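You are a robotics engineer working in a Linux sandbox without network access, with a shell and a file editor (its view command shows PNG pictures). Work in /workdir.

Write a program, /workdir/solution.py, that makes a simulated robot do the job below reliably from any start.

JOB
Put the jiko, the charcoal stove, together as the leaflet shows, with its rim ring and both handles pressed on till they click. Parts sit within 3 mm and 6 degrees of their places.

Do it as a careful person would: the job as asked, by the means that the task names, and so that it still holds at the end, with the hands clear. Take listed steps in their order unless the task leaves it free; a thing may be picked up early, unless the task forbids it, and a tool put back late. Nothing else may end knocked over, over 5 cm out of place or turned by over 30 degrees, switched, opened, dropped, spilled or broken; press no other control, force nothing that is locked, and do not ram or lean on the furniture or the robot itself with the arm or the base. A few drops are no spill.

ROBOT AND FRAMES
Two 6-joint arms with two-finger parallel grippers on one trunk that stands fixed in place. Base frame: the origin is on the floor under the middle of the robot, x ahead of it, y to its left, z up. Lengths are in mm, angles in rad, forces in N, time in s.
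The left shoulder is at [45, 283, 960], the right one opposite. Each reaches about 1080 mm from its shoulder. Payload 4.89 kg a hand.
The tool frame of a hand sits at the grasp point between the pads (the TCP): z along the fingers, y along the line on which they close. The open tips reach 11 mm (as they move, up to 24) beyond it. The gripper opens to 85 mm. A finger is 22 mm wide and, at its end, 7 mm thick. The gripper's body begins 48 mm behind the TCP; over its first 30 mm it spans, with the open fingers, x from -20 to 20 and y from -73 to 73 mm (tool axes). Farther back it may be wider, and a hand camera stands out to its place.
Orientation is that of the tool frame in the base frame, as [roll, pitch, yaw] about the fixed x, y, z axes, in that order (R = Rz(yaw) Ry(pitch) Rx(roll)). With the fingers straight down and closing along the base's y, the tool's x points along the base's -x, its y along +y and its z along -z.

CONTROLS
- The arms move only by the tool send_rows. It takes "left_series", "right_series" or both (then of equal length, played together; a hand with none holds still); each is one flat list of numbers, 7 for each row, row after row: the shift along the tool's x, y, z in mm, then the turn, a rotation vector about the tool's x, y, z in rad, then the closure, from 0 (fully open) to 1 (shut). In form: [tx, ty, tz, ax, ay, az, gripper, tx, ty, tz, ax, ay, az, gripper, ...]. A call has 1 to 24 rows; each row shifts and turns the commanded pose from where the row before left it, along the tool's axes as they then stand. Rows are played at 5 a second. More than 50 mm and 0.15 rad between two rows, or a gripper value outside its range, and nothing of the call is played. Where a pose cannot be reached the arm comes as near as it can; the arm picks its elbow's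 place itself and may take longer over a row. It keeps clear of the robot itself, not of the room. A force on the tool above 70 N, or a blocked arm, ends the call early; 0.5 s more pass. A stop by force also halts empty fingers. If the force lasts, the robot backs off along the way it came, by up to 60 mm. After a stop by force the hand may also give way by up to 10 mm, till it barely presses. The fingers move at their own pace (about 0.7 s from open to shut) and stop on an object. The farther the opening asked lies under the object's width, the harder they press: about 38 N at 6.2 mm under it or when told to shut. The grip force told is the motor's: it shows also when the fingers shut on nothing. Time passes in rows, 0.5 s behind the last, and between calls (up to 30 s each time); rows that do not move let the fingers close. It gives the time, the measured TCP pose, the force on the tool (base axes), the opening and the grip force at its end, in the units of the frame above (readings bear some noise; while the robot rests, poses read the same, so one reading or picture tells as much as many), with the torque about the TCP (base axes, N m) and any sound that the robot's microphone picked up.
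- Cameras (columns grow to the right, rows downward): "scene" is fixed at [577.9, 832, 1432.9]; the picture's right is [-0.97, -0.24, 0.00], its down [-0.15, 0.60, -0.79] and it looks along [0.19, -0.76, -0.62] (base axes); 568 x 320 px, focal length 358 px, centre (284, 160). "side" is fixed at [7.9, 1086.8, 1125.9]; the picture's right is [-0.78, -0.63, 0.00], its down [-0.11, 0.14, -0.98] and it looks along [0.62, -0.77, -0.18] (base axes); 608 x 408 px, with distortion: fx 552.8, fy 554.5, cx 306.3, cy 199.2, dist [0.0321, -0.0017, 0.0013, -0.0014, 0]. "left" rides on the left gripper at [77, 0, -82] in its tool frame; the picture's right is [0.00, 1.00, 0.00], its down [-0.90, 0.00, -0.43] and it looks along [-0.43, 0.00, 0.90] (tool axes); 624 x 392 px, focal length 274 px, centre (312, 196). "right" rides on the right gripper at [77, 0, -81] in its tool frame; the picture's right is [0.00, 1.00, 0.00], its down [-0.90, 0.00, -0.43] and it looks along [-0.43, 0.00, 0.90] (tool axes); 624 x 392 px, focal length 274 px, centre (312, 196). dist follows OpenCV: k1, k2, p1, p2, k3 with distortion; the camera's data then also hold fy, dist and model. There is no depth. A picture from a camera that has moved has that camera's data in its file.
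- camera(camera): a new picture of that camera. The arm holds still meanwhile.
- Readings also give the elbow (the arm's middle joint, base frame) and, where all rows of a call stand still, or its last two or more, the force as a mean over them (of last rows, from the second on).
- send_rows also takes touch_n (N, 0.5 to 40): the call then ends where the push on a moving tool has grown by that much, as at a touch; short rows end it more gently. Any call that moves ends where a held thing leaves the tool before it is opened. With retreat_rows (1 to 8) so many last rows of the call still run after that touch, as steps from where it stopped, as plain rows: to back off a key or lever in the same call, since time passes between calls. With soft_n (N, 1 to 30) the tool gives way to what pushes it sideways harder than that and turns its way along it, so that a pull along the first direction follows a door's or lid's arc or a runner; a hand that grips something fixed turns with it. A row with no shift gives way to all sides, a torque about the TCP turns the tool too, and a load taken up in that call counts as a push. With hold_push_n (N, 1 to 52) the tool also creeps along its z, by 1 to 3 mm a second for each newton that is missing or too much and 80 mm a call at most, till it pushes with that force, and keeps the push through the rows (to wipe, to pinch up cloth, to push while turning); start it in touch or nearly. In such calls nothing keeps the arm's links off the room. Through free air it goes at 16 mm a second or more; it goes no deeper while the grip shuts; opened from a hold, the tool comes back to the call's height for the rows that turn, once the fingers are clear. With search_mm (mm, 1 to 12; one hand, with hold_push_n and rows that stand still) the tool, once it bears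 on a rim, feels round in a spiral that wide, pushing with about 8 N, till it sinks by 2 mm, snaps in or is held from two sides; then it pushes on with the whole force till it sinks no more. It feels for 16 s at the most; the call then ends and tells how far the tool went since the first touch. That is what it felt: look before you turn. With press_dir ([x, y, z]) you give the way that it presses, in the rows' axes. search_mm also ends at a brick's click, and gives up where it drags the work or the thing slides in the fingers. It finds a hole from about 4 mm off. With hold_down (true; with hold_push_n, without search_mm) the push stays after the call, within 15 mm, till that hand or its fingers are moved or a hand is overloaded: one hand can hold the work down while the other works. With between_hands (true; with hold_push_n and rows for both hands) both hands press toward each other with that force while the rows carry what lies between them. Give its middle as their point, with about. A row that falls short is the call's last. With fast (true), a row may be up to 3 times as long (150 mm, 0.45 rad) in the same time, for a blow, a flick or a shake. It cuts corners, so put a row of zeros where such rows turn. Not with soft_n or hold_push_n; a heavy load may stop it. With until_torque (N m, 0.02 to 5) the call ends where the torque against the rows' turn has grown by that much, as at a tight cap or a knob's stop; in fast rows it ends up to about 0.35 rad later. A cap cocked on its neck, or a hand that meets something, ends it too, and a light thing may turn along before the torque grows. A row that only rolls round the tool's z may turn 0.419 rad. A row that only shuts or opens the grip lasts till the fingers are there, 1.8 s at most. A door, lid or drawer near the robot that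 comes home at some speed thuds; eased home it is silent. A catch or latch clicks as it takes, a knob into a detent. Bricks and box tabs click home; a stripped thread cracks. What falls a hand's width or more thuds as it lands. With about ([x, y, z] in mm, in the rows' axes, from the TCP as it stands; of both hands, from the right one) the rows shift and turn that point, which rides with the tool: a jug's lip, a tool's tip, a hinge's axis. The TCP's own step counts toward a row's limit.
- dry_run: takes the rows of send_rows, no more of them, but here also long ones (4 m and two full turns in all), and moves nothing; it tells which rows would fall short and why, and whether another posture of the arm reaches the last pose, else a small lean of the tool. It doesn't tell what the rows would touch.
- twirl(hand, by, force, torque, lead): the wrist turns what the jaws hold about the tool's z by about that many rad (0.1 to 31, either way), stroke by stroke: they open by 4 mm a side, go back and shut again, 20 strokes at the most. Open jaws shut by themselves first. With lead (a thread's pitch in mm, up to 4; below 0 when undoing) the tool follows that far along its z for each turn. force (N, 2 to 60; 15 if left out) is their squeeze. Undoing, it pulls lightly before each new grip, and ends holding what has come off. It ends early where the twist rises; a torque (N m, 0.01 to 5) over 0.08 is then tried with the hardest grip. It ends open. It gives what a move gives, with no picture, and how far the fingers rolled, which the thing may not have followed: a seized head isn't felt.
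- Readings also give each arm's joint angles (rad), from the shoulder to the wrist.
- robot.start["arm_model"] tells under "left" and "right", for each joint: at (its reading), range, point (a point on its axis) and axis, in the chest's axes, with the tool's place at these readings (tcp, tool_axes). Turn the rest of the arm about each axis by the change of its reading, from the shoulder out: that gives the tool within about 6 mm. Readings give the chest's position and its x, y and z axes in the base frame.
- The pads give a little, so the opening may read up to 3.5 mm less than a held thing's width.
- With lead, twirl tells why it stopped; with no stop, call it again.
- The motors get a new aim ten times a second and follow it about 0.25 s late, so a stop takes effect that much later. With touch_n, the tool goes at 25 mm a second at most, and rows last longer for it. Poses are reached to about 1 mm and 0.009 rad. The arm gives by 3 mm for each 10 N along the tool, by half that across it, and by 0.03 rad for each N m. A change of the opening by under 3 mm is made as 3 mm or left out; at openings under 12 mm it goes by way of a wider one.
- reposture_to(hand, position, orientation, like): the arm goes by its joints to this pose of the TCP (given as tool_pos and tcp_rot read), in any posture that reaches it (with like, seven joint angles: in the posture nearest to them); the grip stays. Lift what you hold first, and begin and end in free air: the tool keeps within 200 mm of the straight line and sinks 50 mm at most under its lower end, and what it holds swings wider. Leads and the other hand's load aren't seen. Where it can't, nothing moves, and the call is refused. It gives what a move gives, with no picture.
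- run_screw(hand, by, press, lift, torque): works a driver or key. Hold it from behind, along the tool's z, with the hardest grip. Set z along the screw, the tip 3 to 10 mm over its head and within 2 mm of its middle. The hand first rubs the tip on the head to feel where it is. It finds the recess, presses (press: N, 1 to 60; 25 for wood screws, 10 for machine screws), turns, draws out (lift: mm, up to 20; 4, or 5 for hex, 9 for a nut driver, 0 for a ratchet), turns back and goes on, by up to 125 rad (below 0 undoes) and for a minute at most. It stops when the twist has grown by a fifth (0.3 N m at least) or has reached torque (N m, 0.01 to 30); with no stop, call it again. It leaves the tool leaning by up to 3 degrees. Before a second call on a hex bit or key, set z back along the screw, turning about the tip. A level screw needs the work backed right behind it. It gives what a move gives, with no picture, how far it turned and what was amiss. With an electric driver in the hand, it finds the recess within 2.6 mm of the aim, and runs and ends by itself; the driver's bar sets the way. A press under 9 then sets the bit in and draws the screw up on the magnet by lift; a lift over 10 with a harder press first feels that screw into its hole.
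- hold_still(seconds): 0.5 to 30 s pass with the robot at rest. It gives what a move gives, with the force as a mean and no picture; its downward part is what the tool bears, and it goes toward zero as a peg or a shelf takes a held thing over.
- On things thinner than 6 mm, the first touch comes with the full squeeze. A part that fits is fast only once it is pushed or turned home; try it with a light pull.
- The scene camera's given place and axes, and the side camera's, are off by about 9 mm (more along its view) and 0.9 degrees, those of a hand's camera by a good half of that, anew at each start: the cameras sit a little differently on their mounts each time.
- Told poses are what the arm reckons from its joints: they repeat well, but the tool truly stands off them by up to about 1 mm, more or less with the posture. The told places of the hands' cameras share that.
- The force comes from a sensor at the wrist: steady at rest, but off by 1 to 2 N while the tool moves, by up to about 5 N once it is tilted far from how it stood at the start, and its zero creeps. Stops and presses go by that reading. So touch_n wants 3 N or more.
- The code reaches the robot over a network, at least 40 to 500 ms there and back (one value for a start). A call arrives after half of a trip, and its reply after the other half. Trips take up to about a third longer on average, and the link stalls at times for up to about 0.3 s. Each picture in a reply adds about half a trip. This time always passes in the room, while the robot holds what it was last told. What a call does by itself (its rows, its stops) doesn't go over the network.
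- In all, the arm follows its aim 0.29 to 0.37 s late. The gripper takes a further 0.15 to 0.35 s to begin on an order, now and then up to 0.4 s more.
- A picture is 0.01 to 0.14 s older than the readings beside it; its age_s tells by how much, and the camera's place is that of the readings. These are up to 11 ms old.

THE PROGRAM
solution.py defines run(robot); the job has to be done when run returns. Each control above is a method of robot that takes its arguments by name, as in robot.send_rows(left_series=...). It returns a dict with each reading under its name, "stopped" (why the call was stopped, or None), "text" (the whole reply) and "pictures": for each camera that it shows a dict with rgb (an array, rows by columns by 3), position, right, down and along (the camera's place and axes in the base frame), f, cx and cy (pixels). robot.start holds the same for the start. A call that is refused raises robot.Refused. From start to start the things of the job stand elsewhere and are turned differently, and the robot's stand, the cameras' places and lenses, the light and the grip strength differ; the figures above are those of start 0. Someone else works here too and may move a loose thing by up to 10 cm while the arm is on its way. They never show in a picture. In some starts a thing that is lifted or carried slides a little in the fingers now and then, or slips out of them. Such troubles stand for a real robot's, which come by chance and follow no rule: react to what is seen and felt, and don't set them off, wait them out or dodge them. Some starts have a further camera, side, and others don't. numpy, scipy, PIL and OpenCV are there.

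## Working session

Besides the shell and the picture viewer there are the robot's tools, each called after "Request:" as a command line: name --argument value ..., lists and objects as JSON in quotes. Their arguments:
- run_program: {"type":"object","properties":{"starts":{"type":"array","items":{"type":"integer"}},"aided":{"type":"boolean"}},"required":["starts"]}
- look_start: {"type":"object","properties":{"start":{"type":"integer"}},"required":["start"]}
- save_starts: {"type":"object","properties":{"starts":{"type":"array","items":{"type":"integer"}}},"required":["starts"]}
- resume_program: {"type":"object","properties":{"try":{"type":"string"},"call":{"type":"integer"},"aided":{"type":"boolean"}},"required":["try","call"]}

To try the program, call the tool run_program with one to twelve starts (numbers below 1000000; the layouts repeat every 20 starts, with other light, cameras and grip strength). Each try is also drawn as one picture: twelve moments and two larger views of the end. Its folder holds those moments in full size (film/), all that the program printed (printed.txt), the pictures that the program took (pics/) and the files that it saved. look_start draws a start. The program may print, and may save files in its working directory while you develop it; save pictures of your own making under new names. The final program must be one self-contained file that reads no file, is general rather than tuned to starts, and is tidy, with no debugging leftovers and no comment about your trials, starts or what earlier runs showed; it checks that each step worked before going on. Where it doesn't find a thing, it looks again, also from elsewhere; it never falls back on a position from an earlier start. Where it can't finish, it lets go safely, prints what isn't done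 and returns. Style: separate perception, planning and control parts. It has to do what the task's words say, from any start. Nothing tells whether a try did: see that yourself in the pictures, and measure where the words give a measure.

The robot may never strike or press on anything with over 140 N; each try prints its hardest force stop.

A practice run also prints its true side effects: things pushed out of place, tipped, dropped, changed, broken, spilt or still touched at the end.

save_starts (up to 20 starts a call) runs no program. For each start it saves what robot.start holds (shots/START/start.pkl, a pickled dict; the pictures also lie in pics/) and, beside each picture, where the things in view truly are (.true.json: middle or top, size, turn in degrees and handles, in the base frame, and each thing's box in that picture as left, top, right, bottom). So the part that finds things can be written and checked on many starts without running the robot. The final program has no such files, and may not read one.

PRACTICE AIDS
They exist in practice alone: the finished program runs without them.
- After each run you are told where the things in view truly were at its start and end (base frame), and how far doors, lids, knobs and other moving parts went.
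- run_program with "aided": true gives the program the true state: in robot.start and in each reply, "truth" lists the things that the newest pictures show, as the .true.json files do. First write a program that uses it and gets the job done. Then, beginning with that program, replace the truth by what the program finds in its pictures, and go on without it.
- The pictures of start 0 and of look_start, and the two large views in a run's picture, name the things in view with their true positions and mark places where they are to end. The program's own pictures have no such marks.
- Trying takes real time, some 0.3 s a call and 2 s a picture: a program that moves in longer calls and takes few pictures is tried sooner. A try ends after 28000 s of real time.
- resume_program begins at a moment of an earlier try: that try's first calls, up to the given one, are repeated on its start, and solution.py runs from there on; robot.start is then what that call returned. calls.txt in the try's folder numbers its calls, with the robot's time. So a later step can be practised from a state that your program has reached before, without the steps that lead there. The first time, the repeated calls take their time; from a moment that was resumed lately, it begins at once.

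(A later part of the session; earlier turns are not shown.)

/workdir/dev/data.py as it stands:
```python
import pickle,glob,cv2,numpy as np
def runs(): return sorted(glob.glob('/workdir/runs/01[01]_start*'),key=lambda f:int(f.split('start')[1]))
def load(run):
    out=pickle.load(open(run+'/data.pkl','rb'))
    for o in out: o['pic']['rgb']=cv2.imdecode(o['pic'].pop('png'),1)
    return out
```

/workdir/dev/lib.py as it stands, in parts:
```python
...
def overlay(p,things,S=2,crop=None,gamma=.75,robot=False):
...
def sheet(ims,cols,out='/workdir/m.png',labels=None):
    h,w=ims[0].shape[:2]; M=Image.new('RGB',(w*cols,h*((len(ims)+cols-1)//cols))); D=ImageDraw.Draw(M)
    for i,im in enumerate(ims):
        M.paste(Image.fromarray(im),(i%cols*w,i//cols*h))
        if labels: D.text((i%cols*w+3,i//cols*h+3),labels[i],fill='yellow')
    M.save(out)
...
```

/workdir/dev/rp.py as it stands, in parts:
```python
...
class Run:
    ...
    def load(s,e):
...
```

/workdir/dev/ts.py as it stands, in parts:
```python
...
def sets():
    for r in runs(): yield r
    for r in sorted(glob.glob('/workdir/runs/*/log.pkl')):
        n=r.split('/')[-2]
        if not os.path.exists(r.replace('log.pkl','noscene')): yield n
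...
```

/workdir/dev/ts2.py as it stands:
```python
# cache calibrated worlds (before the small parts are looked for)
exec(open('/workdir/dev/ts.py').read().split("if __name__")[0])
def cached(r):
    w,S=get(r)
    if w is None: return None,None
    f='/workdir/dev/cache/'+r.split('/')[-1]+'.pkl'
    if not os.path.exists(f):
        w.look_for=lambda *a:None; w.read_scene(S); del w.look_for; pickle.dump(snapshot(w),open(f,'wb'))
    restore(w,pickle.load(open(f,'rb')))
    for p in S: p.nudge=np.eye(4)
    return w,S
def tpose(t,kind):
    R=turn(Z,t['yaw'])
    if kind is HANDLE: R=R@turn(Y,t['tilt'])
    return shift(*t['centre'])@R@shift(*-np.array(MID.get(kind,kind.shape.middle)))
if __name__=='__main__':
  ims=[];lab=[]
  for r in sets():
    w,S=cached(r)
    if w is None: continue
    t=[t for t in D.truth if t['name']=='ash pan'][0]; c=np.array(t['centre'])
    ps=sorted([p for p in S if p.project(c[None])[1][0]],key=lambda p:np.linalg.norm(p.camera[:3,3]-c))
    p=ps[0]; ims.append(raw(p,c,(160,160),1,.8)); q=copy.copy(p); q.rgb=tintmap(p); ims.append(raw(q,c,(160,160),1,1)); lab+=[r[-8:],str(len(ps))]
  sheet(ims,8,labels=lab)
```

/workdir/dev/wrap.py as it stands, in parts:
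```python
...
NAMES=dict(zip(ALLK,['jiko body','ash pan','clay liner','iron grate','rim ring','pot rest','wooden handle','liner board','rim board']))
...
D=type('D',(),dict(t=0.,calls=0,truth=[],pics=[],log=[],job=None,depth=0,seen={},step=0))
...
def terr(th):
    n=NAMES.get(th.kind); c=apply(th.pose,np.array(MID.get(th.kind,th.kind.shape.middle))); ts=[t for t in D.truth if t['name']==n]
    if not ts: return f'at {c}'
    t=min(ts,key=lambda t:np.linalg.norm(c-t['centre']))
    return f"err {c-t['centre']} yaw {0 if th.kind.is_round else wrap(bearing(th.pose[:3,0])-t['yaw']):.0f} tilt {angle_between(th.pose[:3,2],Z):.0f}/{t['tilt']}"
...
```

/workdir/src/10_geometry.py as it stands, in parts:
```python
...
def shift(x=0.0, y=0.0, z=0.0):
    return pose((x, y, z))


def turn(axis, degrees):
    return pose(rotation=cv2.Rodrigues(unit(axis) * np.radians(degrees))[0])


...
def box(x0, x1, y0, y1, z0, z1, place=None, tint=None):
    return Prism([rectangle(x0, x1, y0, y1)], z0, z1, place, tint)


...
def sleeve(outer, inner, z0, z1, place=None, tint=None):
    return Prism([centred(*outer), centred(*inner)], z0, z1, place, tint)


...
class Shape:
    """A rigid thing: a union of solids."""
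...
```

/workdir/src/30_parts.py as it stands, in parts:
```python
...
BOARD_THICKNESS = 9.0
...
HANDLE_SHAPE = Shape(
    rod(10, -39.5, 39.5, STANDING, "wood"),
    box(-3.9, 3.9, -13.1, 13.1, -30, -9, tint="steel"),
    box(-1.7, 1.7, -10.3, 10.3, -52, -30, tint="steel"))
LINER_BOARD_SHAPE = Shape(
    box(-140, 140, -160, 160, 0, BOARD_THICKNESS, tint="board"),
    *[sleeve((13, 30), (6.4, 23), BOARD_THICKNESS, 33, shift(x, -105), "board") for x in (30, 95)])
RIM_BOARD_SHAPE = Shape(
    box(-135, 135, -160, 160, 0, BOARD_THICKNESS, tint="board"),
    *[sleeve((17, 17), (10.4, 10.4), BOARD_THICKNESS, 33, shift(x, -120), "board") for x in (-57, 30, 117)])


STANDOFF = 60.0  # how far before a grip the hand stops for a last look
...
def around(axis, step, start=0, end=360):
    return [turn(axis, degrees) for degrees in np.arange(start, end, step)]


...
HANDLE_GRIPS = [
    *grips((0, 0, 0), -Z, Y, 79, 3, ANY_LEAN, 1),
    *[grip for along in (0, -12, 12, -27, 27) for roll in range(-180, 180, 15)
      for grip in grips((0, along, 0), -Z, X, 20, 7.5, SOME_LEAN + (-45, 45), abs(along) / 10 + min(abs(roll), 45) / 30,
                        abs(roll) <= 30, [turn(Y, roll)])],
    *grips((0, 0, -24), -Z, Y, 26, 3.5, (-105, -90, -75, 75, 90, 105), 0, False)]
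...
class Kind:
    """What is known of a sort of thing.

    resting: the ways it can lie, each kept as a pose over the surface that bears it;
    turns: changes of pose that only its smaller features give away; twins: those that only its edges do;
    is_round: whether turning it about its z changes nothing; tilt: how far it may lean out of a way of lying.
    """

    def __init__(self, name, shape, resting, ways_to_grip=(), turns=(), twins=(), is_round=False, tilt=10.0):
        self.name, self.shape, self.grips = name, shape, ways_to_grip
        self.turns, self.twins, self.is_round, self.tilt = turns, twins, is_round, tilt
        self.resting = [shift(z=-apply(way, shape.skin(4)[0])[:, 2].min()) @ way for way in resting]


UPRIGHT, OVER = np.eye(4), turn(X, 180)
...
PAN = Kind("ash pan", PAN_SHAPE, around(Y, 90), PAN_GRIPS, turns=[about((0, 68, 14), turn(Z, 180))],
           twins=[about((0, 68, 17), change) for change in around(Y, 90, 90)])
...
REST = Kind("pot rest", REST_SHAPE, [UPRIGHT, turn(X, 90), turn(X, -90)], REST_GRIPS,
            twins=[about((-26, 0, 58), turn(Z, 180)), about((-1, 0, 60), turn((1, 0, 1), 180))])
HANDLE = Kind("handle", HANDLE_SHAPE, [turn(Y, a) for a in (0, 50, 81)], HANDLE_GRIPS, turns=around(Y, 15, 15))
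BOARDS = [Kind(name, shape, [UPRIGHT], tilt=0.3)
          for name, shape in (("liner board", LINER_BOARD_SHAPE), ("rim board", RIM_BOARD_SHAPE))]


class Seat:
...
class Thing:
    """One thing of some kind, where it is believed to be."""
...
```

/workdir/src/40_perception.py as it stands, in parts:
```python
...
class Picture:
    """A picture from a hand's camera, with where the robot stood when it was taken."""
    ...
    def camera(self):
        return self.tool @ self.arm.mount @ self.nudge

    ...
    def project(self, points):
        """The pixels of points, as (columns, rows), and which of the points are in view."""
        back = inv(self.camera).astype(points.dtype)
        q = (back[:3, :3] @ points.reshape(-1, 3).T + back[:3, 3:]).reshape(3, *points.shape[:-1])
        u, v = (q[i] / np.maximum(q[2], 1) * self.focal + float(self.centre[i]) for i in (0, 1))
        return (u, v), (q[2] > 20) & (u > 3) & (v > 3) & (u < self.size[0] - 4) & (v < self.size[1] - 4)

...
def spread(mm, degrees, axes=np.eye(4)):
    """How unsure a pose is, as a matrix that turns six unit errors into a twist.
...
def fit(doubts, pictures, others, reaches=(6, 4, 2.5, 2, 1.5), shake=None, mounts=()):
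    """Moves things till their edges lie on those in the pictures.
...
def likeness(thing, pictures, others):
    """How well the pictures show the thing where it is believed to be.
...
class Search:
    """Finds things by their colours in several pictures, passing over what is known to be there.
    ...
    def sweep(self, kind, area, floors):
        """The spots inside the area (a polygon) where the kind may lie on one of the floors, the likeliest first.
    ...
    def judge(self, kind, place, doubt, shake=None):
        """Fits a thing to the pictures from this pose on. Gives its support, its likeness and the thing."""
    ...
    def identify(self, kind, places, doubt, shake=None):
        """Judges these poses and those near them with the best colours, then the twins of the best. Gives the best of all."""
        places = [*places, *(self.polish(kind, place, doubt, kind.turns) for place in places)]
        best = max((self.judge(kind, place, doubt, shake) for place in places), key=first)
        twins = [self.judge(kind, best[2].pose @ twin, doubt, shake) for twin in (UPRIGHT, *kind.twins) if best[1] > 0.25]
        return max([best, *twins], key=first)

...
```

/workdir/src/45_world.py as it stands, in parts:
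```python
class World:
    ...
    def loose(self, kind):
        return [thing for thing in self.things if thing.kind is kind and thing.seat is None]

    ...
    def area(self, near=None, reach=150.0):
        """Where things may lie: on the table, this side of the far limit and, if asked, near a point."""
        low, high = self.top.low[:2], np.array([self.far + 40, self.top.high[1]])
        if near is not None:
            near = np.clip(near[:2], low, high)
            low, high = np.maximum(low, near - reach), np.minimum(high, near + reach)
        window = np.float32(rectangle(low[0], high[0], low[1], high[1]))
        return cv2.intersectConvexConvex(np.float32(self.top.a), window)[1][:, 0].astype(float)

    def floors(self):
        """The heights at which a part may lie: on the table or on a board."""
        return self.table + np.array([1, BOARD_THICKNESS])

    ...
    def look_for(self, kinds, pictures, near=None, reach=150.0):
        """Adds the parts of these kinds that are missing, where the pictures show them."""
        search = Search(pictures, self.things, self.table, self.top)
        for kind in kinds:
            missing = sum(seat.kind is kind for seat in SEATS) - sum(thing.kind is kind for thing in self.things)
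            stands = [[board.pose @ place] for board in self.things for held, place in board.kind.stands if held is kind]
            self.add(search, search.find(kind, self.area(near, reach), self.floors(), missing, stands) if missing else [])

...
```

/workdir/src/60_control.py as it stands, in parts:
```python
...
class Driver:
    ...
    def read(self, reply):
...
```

```bash
cd /workdir && python - <<'EOF'
p='/workdir/src/30_parts.py'; s=open(p).read()
s=s.replace('''LINER_BOARD_SHAPE = Shape(
    box(-140, 140, -160, 160, 0, BOARD_THICKNESS, tint="board"),
    *[sleeve((13, 30), (6.4, 23), BOARD_THICKNESS, 33, shift(x, -105), "board") for x in (30, 95)])
RIM_BOARD_SHAPE = Shape(
    box(-135, 135, -160, 160, 0, BOARD_THICKNESS, tint="board"),
    *[sleeve((17, 17), (10.4, 10.4), BOARD_THICKNESS, 33, shift(x, -120), "board") for x in (-57, 30, 117)])

''','''HANDLE_STANDS = [shift(x, -105, BOARD_THICKNESS) for x in (30, 95)]
REST_STANDS = [shift(x, -120, BOARD_THICKNESS) for x in (-57, 30, 117)]
LINER_BOARD_SHAPE = Shape(box(-140, 140, -160, 160, 0, BOARD_THICKNESS, tint="board"),
                          *[sleeve((13, 30), (6.4, 23), 0, 24, place, "board") for place in HANDLE_STANDS])
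RIM_BOARD_SHAPE = Shape(box(-135, 135, -160, 160, 0, BOARD_THICKNESS, tint="board"),
                        *[sleeve((17, 17), (10.4, 10.4), 0, 24, place, "board") for place in REST_STANDS])
''')
s=s.replace('''    is_round: whether turning it about its z changes nothing; tilt: how far it may lean out of a way of lying.
    """

    def __init__(self, name, shape, resting, ways_to_grip=(), turns=(), twins=(), is_round=False, tilt=10.0):
        self.name, self.shape, self.grips = name, shape, ways_to_grip
''','''    is_round: whether turning it about its z changes nothing; tilt: how far it may lean out of a way of lying;
    stands: for a board, the kinds that may stand in its holders, and their poses there.
    """

    def __init__(self, name, shape, resting, ways_to_grip=(), turns=(), twins=(), is_round=False, tilt=10.0, stands=()):
        self.name, self.shape, self.grips, self.stands = name, shape, ways_to_grip, stands
''')
s=s.replace('''BOARDS = [Kind(name, shape, [UPRIGHT], tilt=0.3)
          for name, shape in (("liner board", LINER_BOARD_SHAPE), ("rim board", RIM_BOARD_SHAPE))]
''','''BOARDS = [
    Kind("liner board", LINER_BOARD_SHAPE, [UPRIGHT], tilt=0.3, stands=[(HANDLE, p @ shift(z=54)) for p in HANDLE_STANDS]),
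    Kind("rim board", RIM_BOARD_SHAPE, [UPRIGHT], tilt=0.3, stands=[(REST, p) for p in REST_STANDS])]
''')
open(p,'w').write(s)
EOF
(python dev/ts.py 0 2 > /tmp/a0 & python dev/ts.py 1 2 > /tmp/a1; wait); cat /tmp/a0 /tmp/a1
```

```text
s/010_start2  13s  bod:84  ash:75  cla:87  gra:94  rin:92  res:84 85 76  han:83 91  lin:80  rim:94 
/010_start13  18s  bod:88  ash:76  cla:89  gra:94  rin:92  res:86 67 60  han:92 MISS  lin:91  rim:97 
011_start103  13s  bod:89  ash:82  cla:87  gra:96  rin:94  res:90 80!3,87,154! 86  han:88 86  lin:85  rim:97 
011_start105  12s  bod:89  ash:92  cla:85  gra:95  rin:91  res:94 91 86  han:92 94  lin:86  rim:94 
011_start107  18s  bod:78  ash:82  cla:84  gra:95  rin:89  res:84 77 61  han:89 87  lin:87  rim:96 
011_start109  11s  bod:89  ash:89  cla:89  gra:94  rin:92  res:88 84 90  han:92 86  lin:88  rim:95 
011_start115   7s  bod:87  ash:86  cla:90  gra:94  rin:93  res:84 85 81  han:87 91  lin:88  rim:98 
011_start117  12s  bod:89  ash:90  cla:89  gra:94  rin:94  res:92 84 84  han:89 92  lin:85  rim:93 
012_start0    17s  bod:80  ash:84  cla:87  gra:91  rin:91  res:67 62 67  han:84 86  lin:87  rim:91 
012_start13   18s  bod:85  ash:85  cla:88  gra:93  rin:93  res:69 56 51  han:90 MISS  lin:93  rim:96 
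/010_start10  12s  bod:81  ash:80  cla:88  gra:94  rin:95  res:90 92 78  han:88 89  lin:79  rim:91 
/010_start14  16s  bod:67  ash:75  cla:86  gra:94  rin:91  res:88 86 87  han:86 88  lin:90  rim:94 
011_start104  16s  bod:89  ash:84  cla:89  gra:96  rin:90  res:86 77 68  han:93 85  lin:90  rim:96 
011_start106  12s  bod:88  ash:87  cla:87  gra:93  rin:92  res:94 87 81  han:91 84  lin:84  rim:91 
011_start108  10s  bod:86  ash:85  cla:88  gra:97  rin:95  res:89 80 83  han:90 85  lin:85  rim:94 
011_start112  14s  bod:76  ash:78  cla:89  gra:95  rin:91  res:84 85 82  han:84 MISS  lin:85  rim:97 
011_start116  12s  bod:88  ash:90  cla:86  gra:95  rin:91  res:91 83 89  han:91 89  lin:89  rim:97 
011_start119  14s  bod:88  ash:82  cla:87  gra:94  rin:92  res:90 92 85  han:94 MISS  lin:90  rim:96 
012_start1    18s  bod:86  ash:83  cla:89  gra:92  rin:91  res:74 79 68  han:89 89  lin:84  rim:94 
012_start5    17s  bod:84  ash:90  cla:88  gra:96  rin:90  res:72 58 61  han:90 89  lin:84  rim:96 
```

```bash
cd /workdir && cat > dev/ts3.py <<'EOF'
exec(open('/workdir/dev/ts2.py').read().rsplit("if __name__",1)[0])
kind={'pan':PAN,'rest':REST,'handle':HANDLE}[sys.argv[1]]
ims=[]
for r in [r for r in sets() if any(r.endswith(o) for o in sys.argv[2:])]:
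    w,S=cached(r)
    if w is None: continue
    if kind is not PAN: w.look_for([PAN],S)
    s=Search(S,w.things,w.table,w.top); print(r)
    doubt = spread((6, 6, min(6, 5 * kind.tilt) + np.ptp(w.floors()) / 12), (kind.tilt, kind.tilt, 10))
    for t in D.truth:
        if t['name']==NAMES[kind]:
            bs=[s.judge(kind,tpose(dict(t,tilt=sg*t['tilt']),kind),doubt) for sg in(1,-1)]; b=max(bs,key=first); print('  truth',t['centre'],t['tilt'],f'{b[0]:.0f}/{b[1]:.2f}',terr(b[2]))
            c=np.array(t['centre']); ps=sorted([p for p in S if p.project(c[None])[1][0]],key=lambda p:np.linalg.norm(p.camera[:3,3]-c))
            for p in (ps*4)[:4]: ims.append(overlay(p,[b[2]],3,(c,(300,200))))
    for places in itertools.islice(s.sweep(kind,w.area(),w.floors()),6):
        b=s.identify(kind,places,doubt)
        print('  ',[terr(Thing(kind,place)) for place in places][:1],len(places),f'| {b[0]:.0f}/{b[1]:.2f}',terr(b[2]))
sheet(ims,4)
EOF
python dev/ts3.py handle 012_start13 start112 start119 | cut -c1-230
```

```text
/workdir/runs/011_start112
  truth [657.0, -519.0, 754.0] 102 97/0.92 err [0.5 0.3 0.4] yaw -177 tilt 106/102
  truth [726.0, -480.0, 756.0] 81 80/0.86 err [ 0.8  0.2 -0.5] yaw -2 tilt 80/81
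   ['err [0.3 5.1 4.9] yaw 166 tilt 50/81'] 2 | 82/0.84 err [0.5 0.5 0.5] yaw 172 tilt 84/81
   ['err [307.5 546.3  24. ] yaw 166 tilt 0/81'] 3 | -50/0.07 err [326.  556.5  26.5] yaw 153 tilt 44/81
   ['err [307.5 356.2  16. ] yaw 130 tilt 0/81'] 3 | -86/0.19 err [313.2 325.1  -8.2] yaw -119 tilt 76/81
   ['err [311.1 261.1  16. ] yaw -14 tilt 0/81'] 3 | -79/0.14 err [310.6 271.3   2.8] yaw -150 tilt 52/81
   ['err [311.1 213.6  24. ] yaw -14 tilt 0/81'] 3 | -61/0.20 err [315.9 207.7  -6.1] yaw -112 tilt 77/81
   ['err [311.1 590.2  16. ] yaw -110 tilt 0/81'] 3 | -70/0.05 err [347.8 580.1  13.4] yaw -48 tilt 31/81
/workdir/runs/011_start119
  truth [712.0, -574.0, 747.0] 81 113/0.89 err [ 0.6 -1.4 -0.7] yaw -4 tilt 81/81
  truth [825.0, -530.0, 768.0] 28 60/0.85 err [ 0.6 -1.2 -0.6] yaw 1 tilt 28/28
   ['err [ 0.5  3.3 13.3] yaw -15 tilt 50/81'] 2 | 118/0.93 err [ 0.6 -1.6 -0.9] yaw -11 tilt 80/81
   ['err [267.8 306.7  11.4] yaw 76 tilt 0/28'] 3 | -69/0.05 err [269.6 288.7   1.2] yaw 162 tilt 41/28
   ['err [267.8 632.1   3.4] yaw -44 tilt 0/28'] 3 | -50/0.14 err [268.4 622.8  -5. ] yaw -55 tilt 66/28
   ['err [267.8 676.    3.4] yaw 28 tilt 0/28'] 3 | -36/0.13 err [268.7 685.5  -0.7] yaw 31 tilt 3/28
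   ['err [267.8 416.4  11.4] yaw -140 tilt 0/28'] 3 | -52/0.13 err [270.  404.7  -6.4] yaw -43 tilt 59/28
   ['err [267.8 354.2  11.4] yaw 172 tilt 0/28'] 3 | -54/0.15 err [270.  360.2  -2.8] yaw 178 tilt 40/28
012_start13
  truth [675.0, -360.0, 782.0] 0 93/0.81 err [0.  1.9 0.2] yaw 0 tilt 6/0
  truth [728.0, -425.0, 774.0] 55 -79/0.13 err [-1.6 -1.3 -6.6] yaw -4 tilt 58/55
   ['err [ 0.1 -1.4 -2.3] yaw 6 tilt 0/0'] 1 | 94/0.81 err [0.  2.7 0.2] yaw 0 tilt 8/0
   ['err [ 265.2 -181.4   -2.3] yaw 12 tilt 0/55'] 3 | -26/0.03 err [ 267.7 -168.4  -21.8] yaw 20 tilt 62/55
   ['err [362.1 507.   -2.3] yaw 102 tilt 0/0'] 3 | -70/0.05 err [366.3 465.9 -14.8] yaw -100 tilt 56/0
   ['err [362.1 422.8  -2.3] yaw -66 tilt 0/0'] 3 | -40/0.06 err [372.  428.8 -14.2] yaw -91 tilt 24/0
   ['err [ 257.9 -225.3  -13.4] yaw 132 tilt 50/55'] 2 | -43/0.13 err [ 275.  -221.   -30.7] yaw -167 tilt 80/55
   ['err [ 305.5 -155.8  -13.4] yaw 12 tilt 50/55'] 2 | -7/0.20 err [ 289.4 -170.3  -22.3] yaw -12 tilt 82/55
```

View /workdir/m.png

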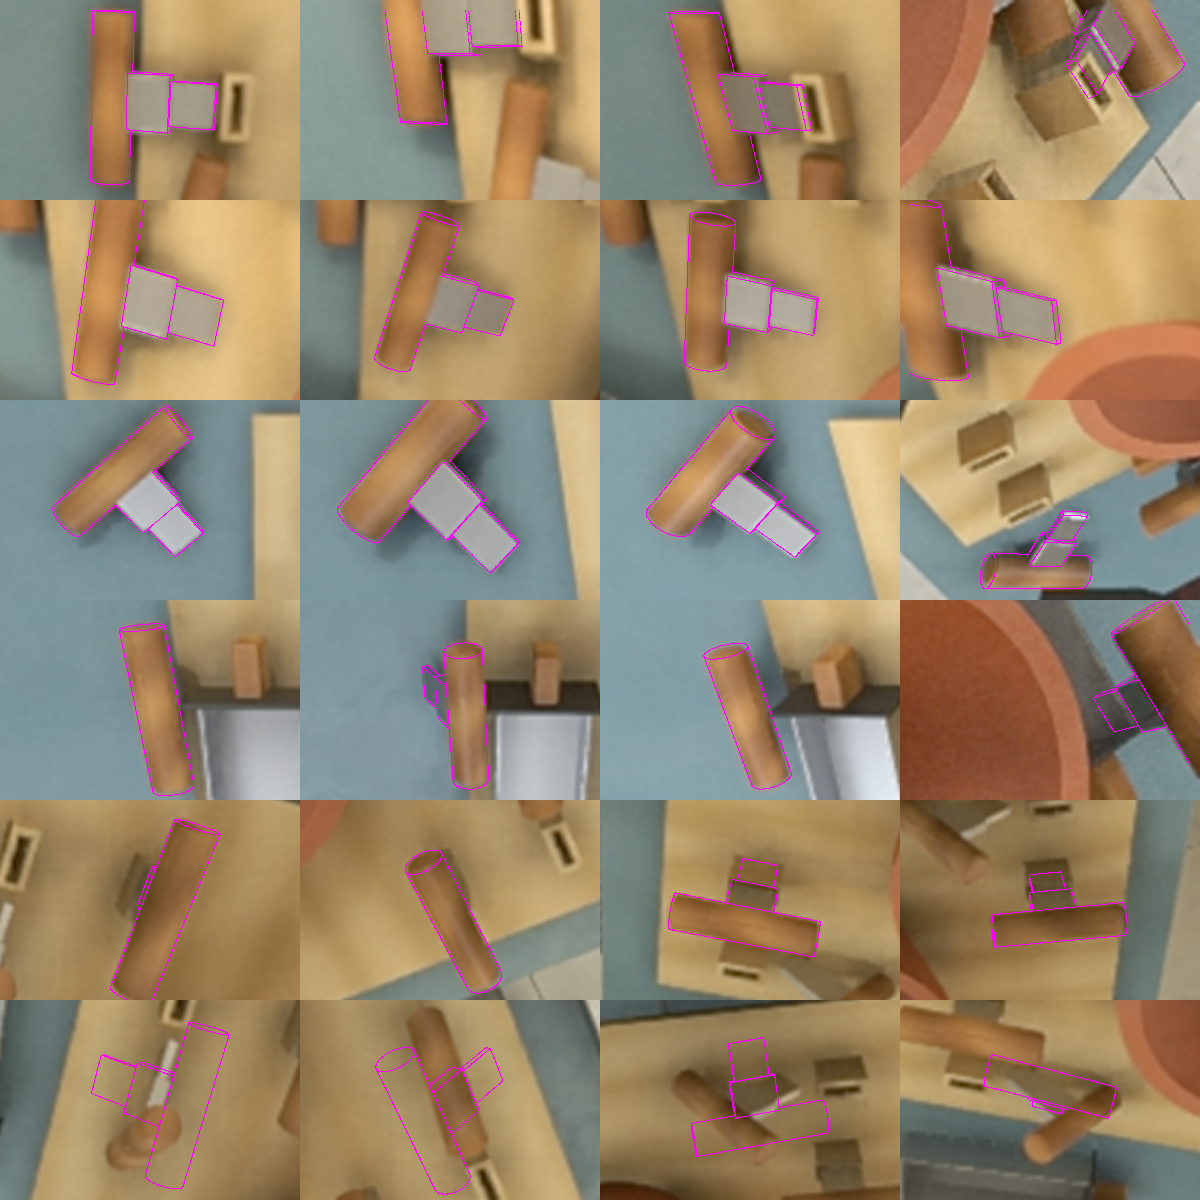

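```bash
cd /workdir && python - <<'EOF'
p='/workdir/src/30_parts.py'; s=open(p).read()
s=s.replace('''HANDLE = Kind("handle", HANDLE_SHAPE, [turn(Y, a) for a in (0, 50, 81)], HANDLE_GRIPS, turns=around(Y, 15, 15))''',
'''HANDLE = Kind("handle", HANDLE_SHAPE, [turn(X, 54), *(turn(Y, a) for a in (0, 35, 81, 100))], HANDLE_GRIPS, turns=around(Y, 15, 15))''')
open(p,'w').write(s)
p='/workdir/src/45_world.py'; s=open(p).read()
s=s.replace("np.array([self.far + 40, self.top.high[1]])","np.array([self.far - 10, self.top.high[1]])")
open(p,'w').write(s)
EOF
(python dev/ts.py 0 2 > /tmp/a0 & python dev/ts.py 1 2 > /tmp/a1; wait); cat /tmp/a0 /tmp/a1
```

```text
s/010_start2  11s  bod:84  ash:75  cla:87  gra:94  rin:92  res:84 85 76  han:84 90  lin:80  rim:94 
/010_start13  14s  bod:88  ash:76  cla:89  gra:94  rin:92  res:86 67 60  han:92 82  lin:91  rim:97 
011_start103  11s  bod:89  ash:81  cla:88  gra:96  rin:94  res:91 80 87  han:88 87  lin:85  rim:97 
011_start105  11s  bod:89  ash:92  cla:85  gra:95  rin:91  res:94 91 86  han:92 93  lin:86  rim:94 
011_start107  13s  bod:78  ash:82  cla:84  gra:95  rin:89  res:82 77 58!3,90,64!  han:90 87  lin:87  rim:96 
011_start109  10s  bod:89  ash:89  cla:89  gra:94  rin:92  res:88 84 90  han:93 88  lin:88  rim:95 
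011_start115   7s  bod:87  ash:86  cla:90  gra:94  rin:93  res:84 85 81  han:88 91  lin:88  rim:98 
011_start117  11s  bod:89  ash:90  cla:89  gra:94  rin:94  res:92 84 84  han:89 92  lin:85  rim:93 
012_start0    15s  bod:80  ash:84  cla:87  gra:91  rin:91  res:67 61 68  han:84 86  lin:87  rim:91 
012_start13   15s  bod:85  ash:84  cla:88  gra:93  rin:93  res:69 56 52  han:82 76  lin:93  rim:96 
/010_start10  11s  bod:81  ash:80  cla:88  gra:94  rin:95  res:90 92 78  han:88 90  lin:79  rim:91 
/010_start14  14s  bod:67  ash:75  cla:86  gra:94  rin:91  res:88 86 87  han:87 88  lin:90  rim:94 
011_start104  15s  bod:89  ash:84  cla:89  gra:96  rin:90  res:86 77 68  han:94 85  lin:90  rim:96 
011_start106  11s  bod:88  ash:87  cla:87  gra:93  rin:92  res:94 87 81  han:91 84  lin:84  rim:91 
011_start108   9s  bod:86  ash:85  cla:88  gra:97  rin:95  res:89 80 83  han:90 85  lin:85  rim:94 
011_start112  11s  bod:76  ash:79  cla:88  gra:94  rin:91  res:83 85 82  han:92 84  lin:85  rim:97 
011_start116  11s  bod:88  ash:90  cla:86  gra:95  rin:91  res:91 83 89  han:91 89  lin:89  rim:97 
011_start119  12s  bod:88  ash:82  cla:87  gra:94  rin:92  res:90 92 85  han:92 83!8,25,0!  lin:90  rim:96 
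012_start1    17s  bod:86  ash:83  cla:89  gra:92  rin:92  res:73 78 67  han:89 90  lin:84  rim:94 
012_start5    15s  bod:84  ash:90  cla:88  gra:96  rin:90  res:72 60 61  han:90 87  lin:84  rim:96 
```

```bash
cd /workdir && cat > dev/a6.py <<'EOF'
exec(open('/workdir/dev/ts2.py').read().rsplit("if __name__",1)[0])
ims=[]
for r in ['/workdir/runs/011_start105','/workdir/runs/011_start107','012_start13','012_start5']:
    w,S=cached(r); w.look_for([REST],S)
    P=S
    if r[0]=='/':
        d=load(r); P=[]
        for o in d:
            if o['name']!='pot rest': continue
            for a,(p,wd,m) in zip(w.arms,o['arms']): a.pose,a.width=p,wd
            P.append(Picture(o['pic'],w.arms[o['side']=='right'],w.arms))
    t=w.loose(REST)[-1]; c=t.middle
    ps=sorted([p for p in P+S if p.project(c[None])[1][0]],key=lambda p:np.linalg.norm(p.camera[:3,3]-c))[:4]
    fit({t:spread(2,2)},ps,w.things,(2.5,2,1.5),dict.fromkeys(ps,spread(1,.15))); print([np.round(likeness(t,[p],w.things),2).tolist() for p in ps],terr(t))
    for p in ps: ims.append(overlay(p,[t],4,(c,(320,320)),.5))
sheet(ims,4)
EOF
python dev/a6.py
```

```text
[[0.93, 53.44], [0.93, 50.32], [0.59, 11.09], [0.91, 25.2]] err [-2.   0.4 -1.4] yaw -0 tilt 3/1
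[[0.89, 39.81], [0.86, 27.76], [0.62, 9.85], [0.4, 1.94]] err [-1.9  0.6 -3.4] yaw 0 tilt 2/1
[[0.54, 8.85], [0.54, 8.85], [0.49, 18.18], [0.49, 18.18]] err [ 0.2 -0.2 -3. ] yaw 1 tilt 2/1
[[0.69, 19.26], [0.69, 19.26], [0.6, 18.13], [0.6, 18.13]] err [ 0.3 -0.4 -2.4] yaw -1 tilt 2/1
```

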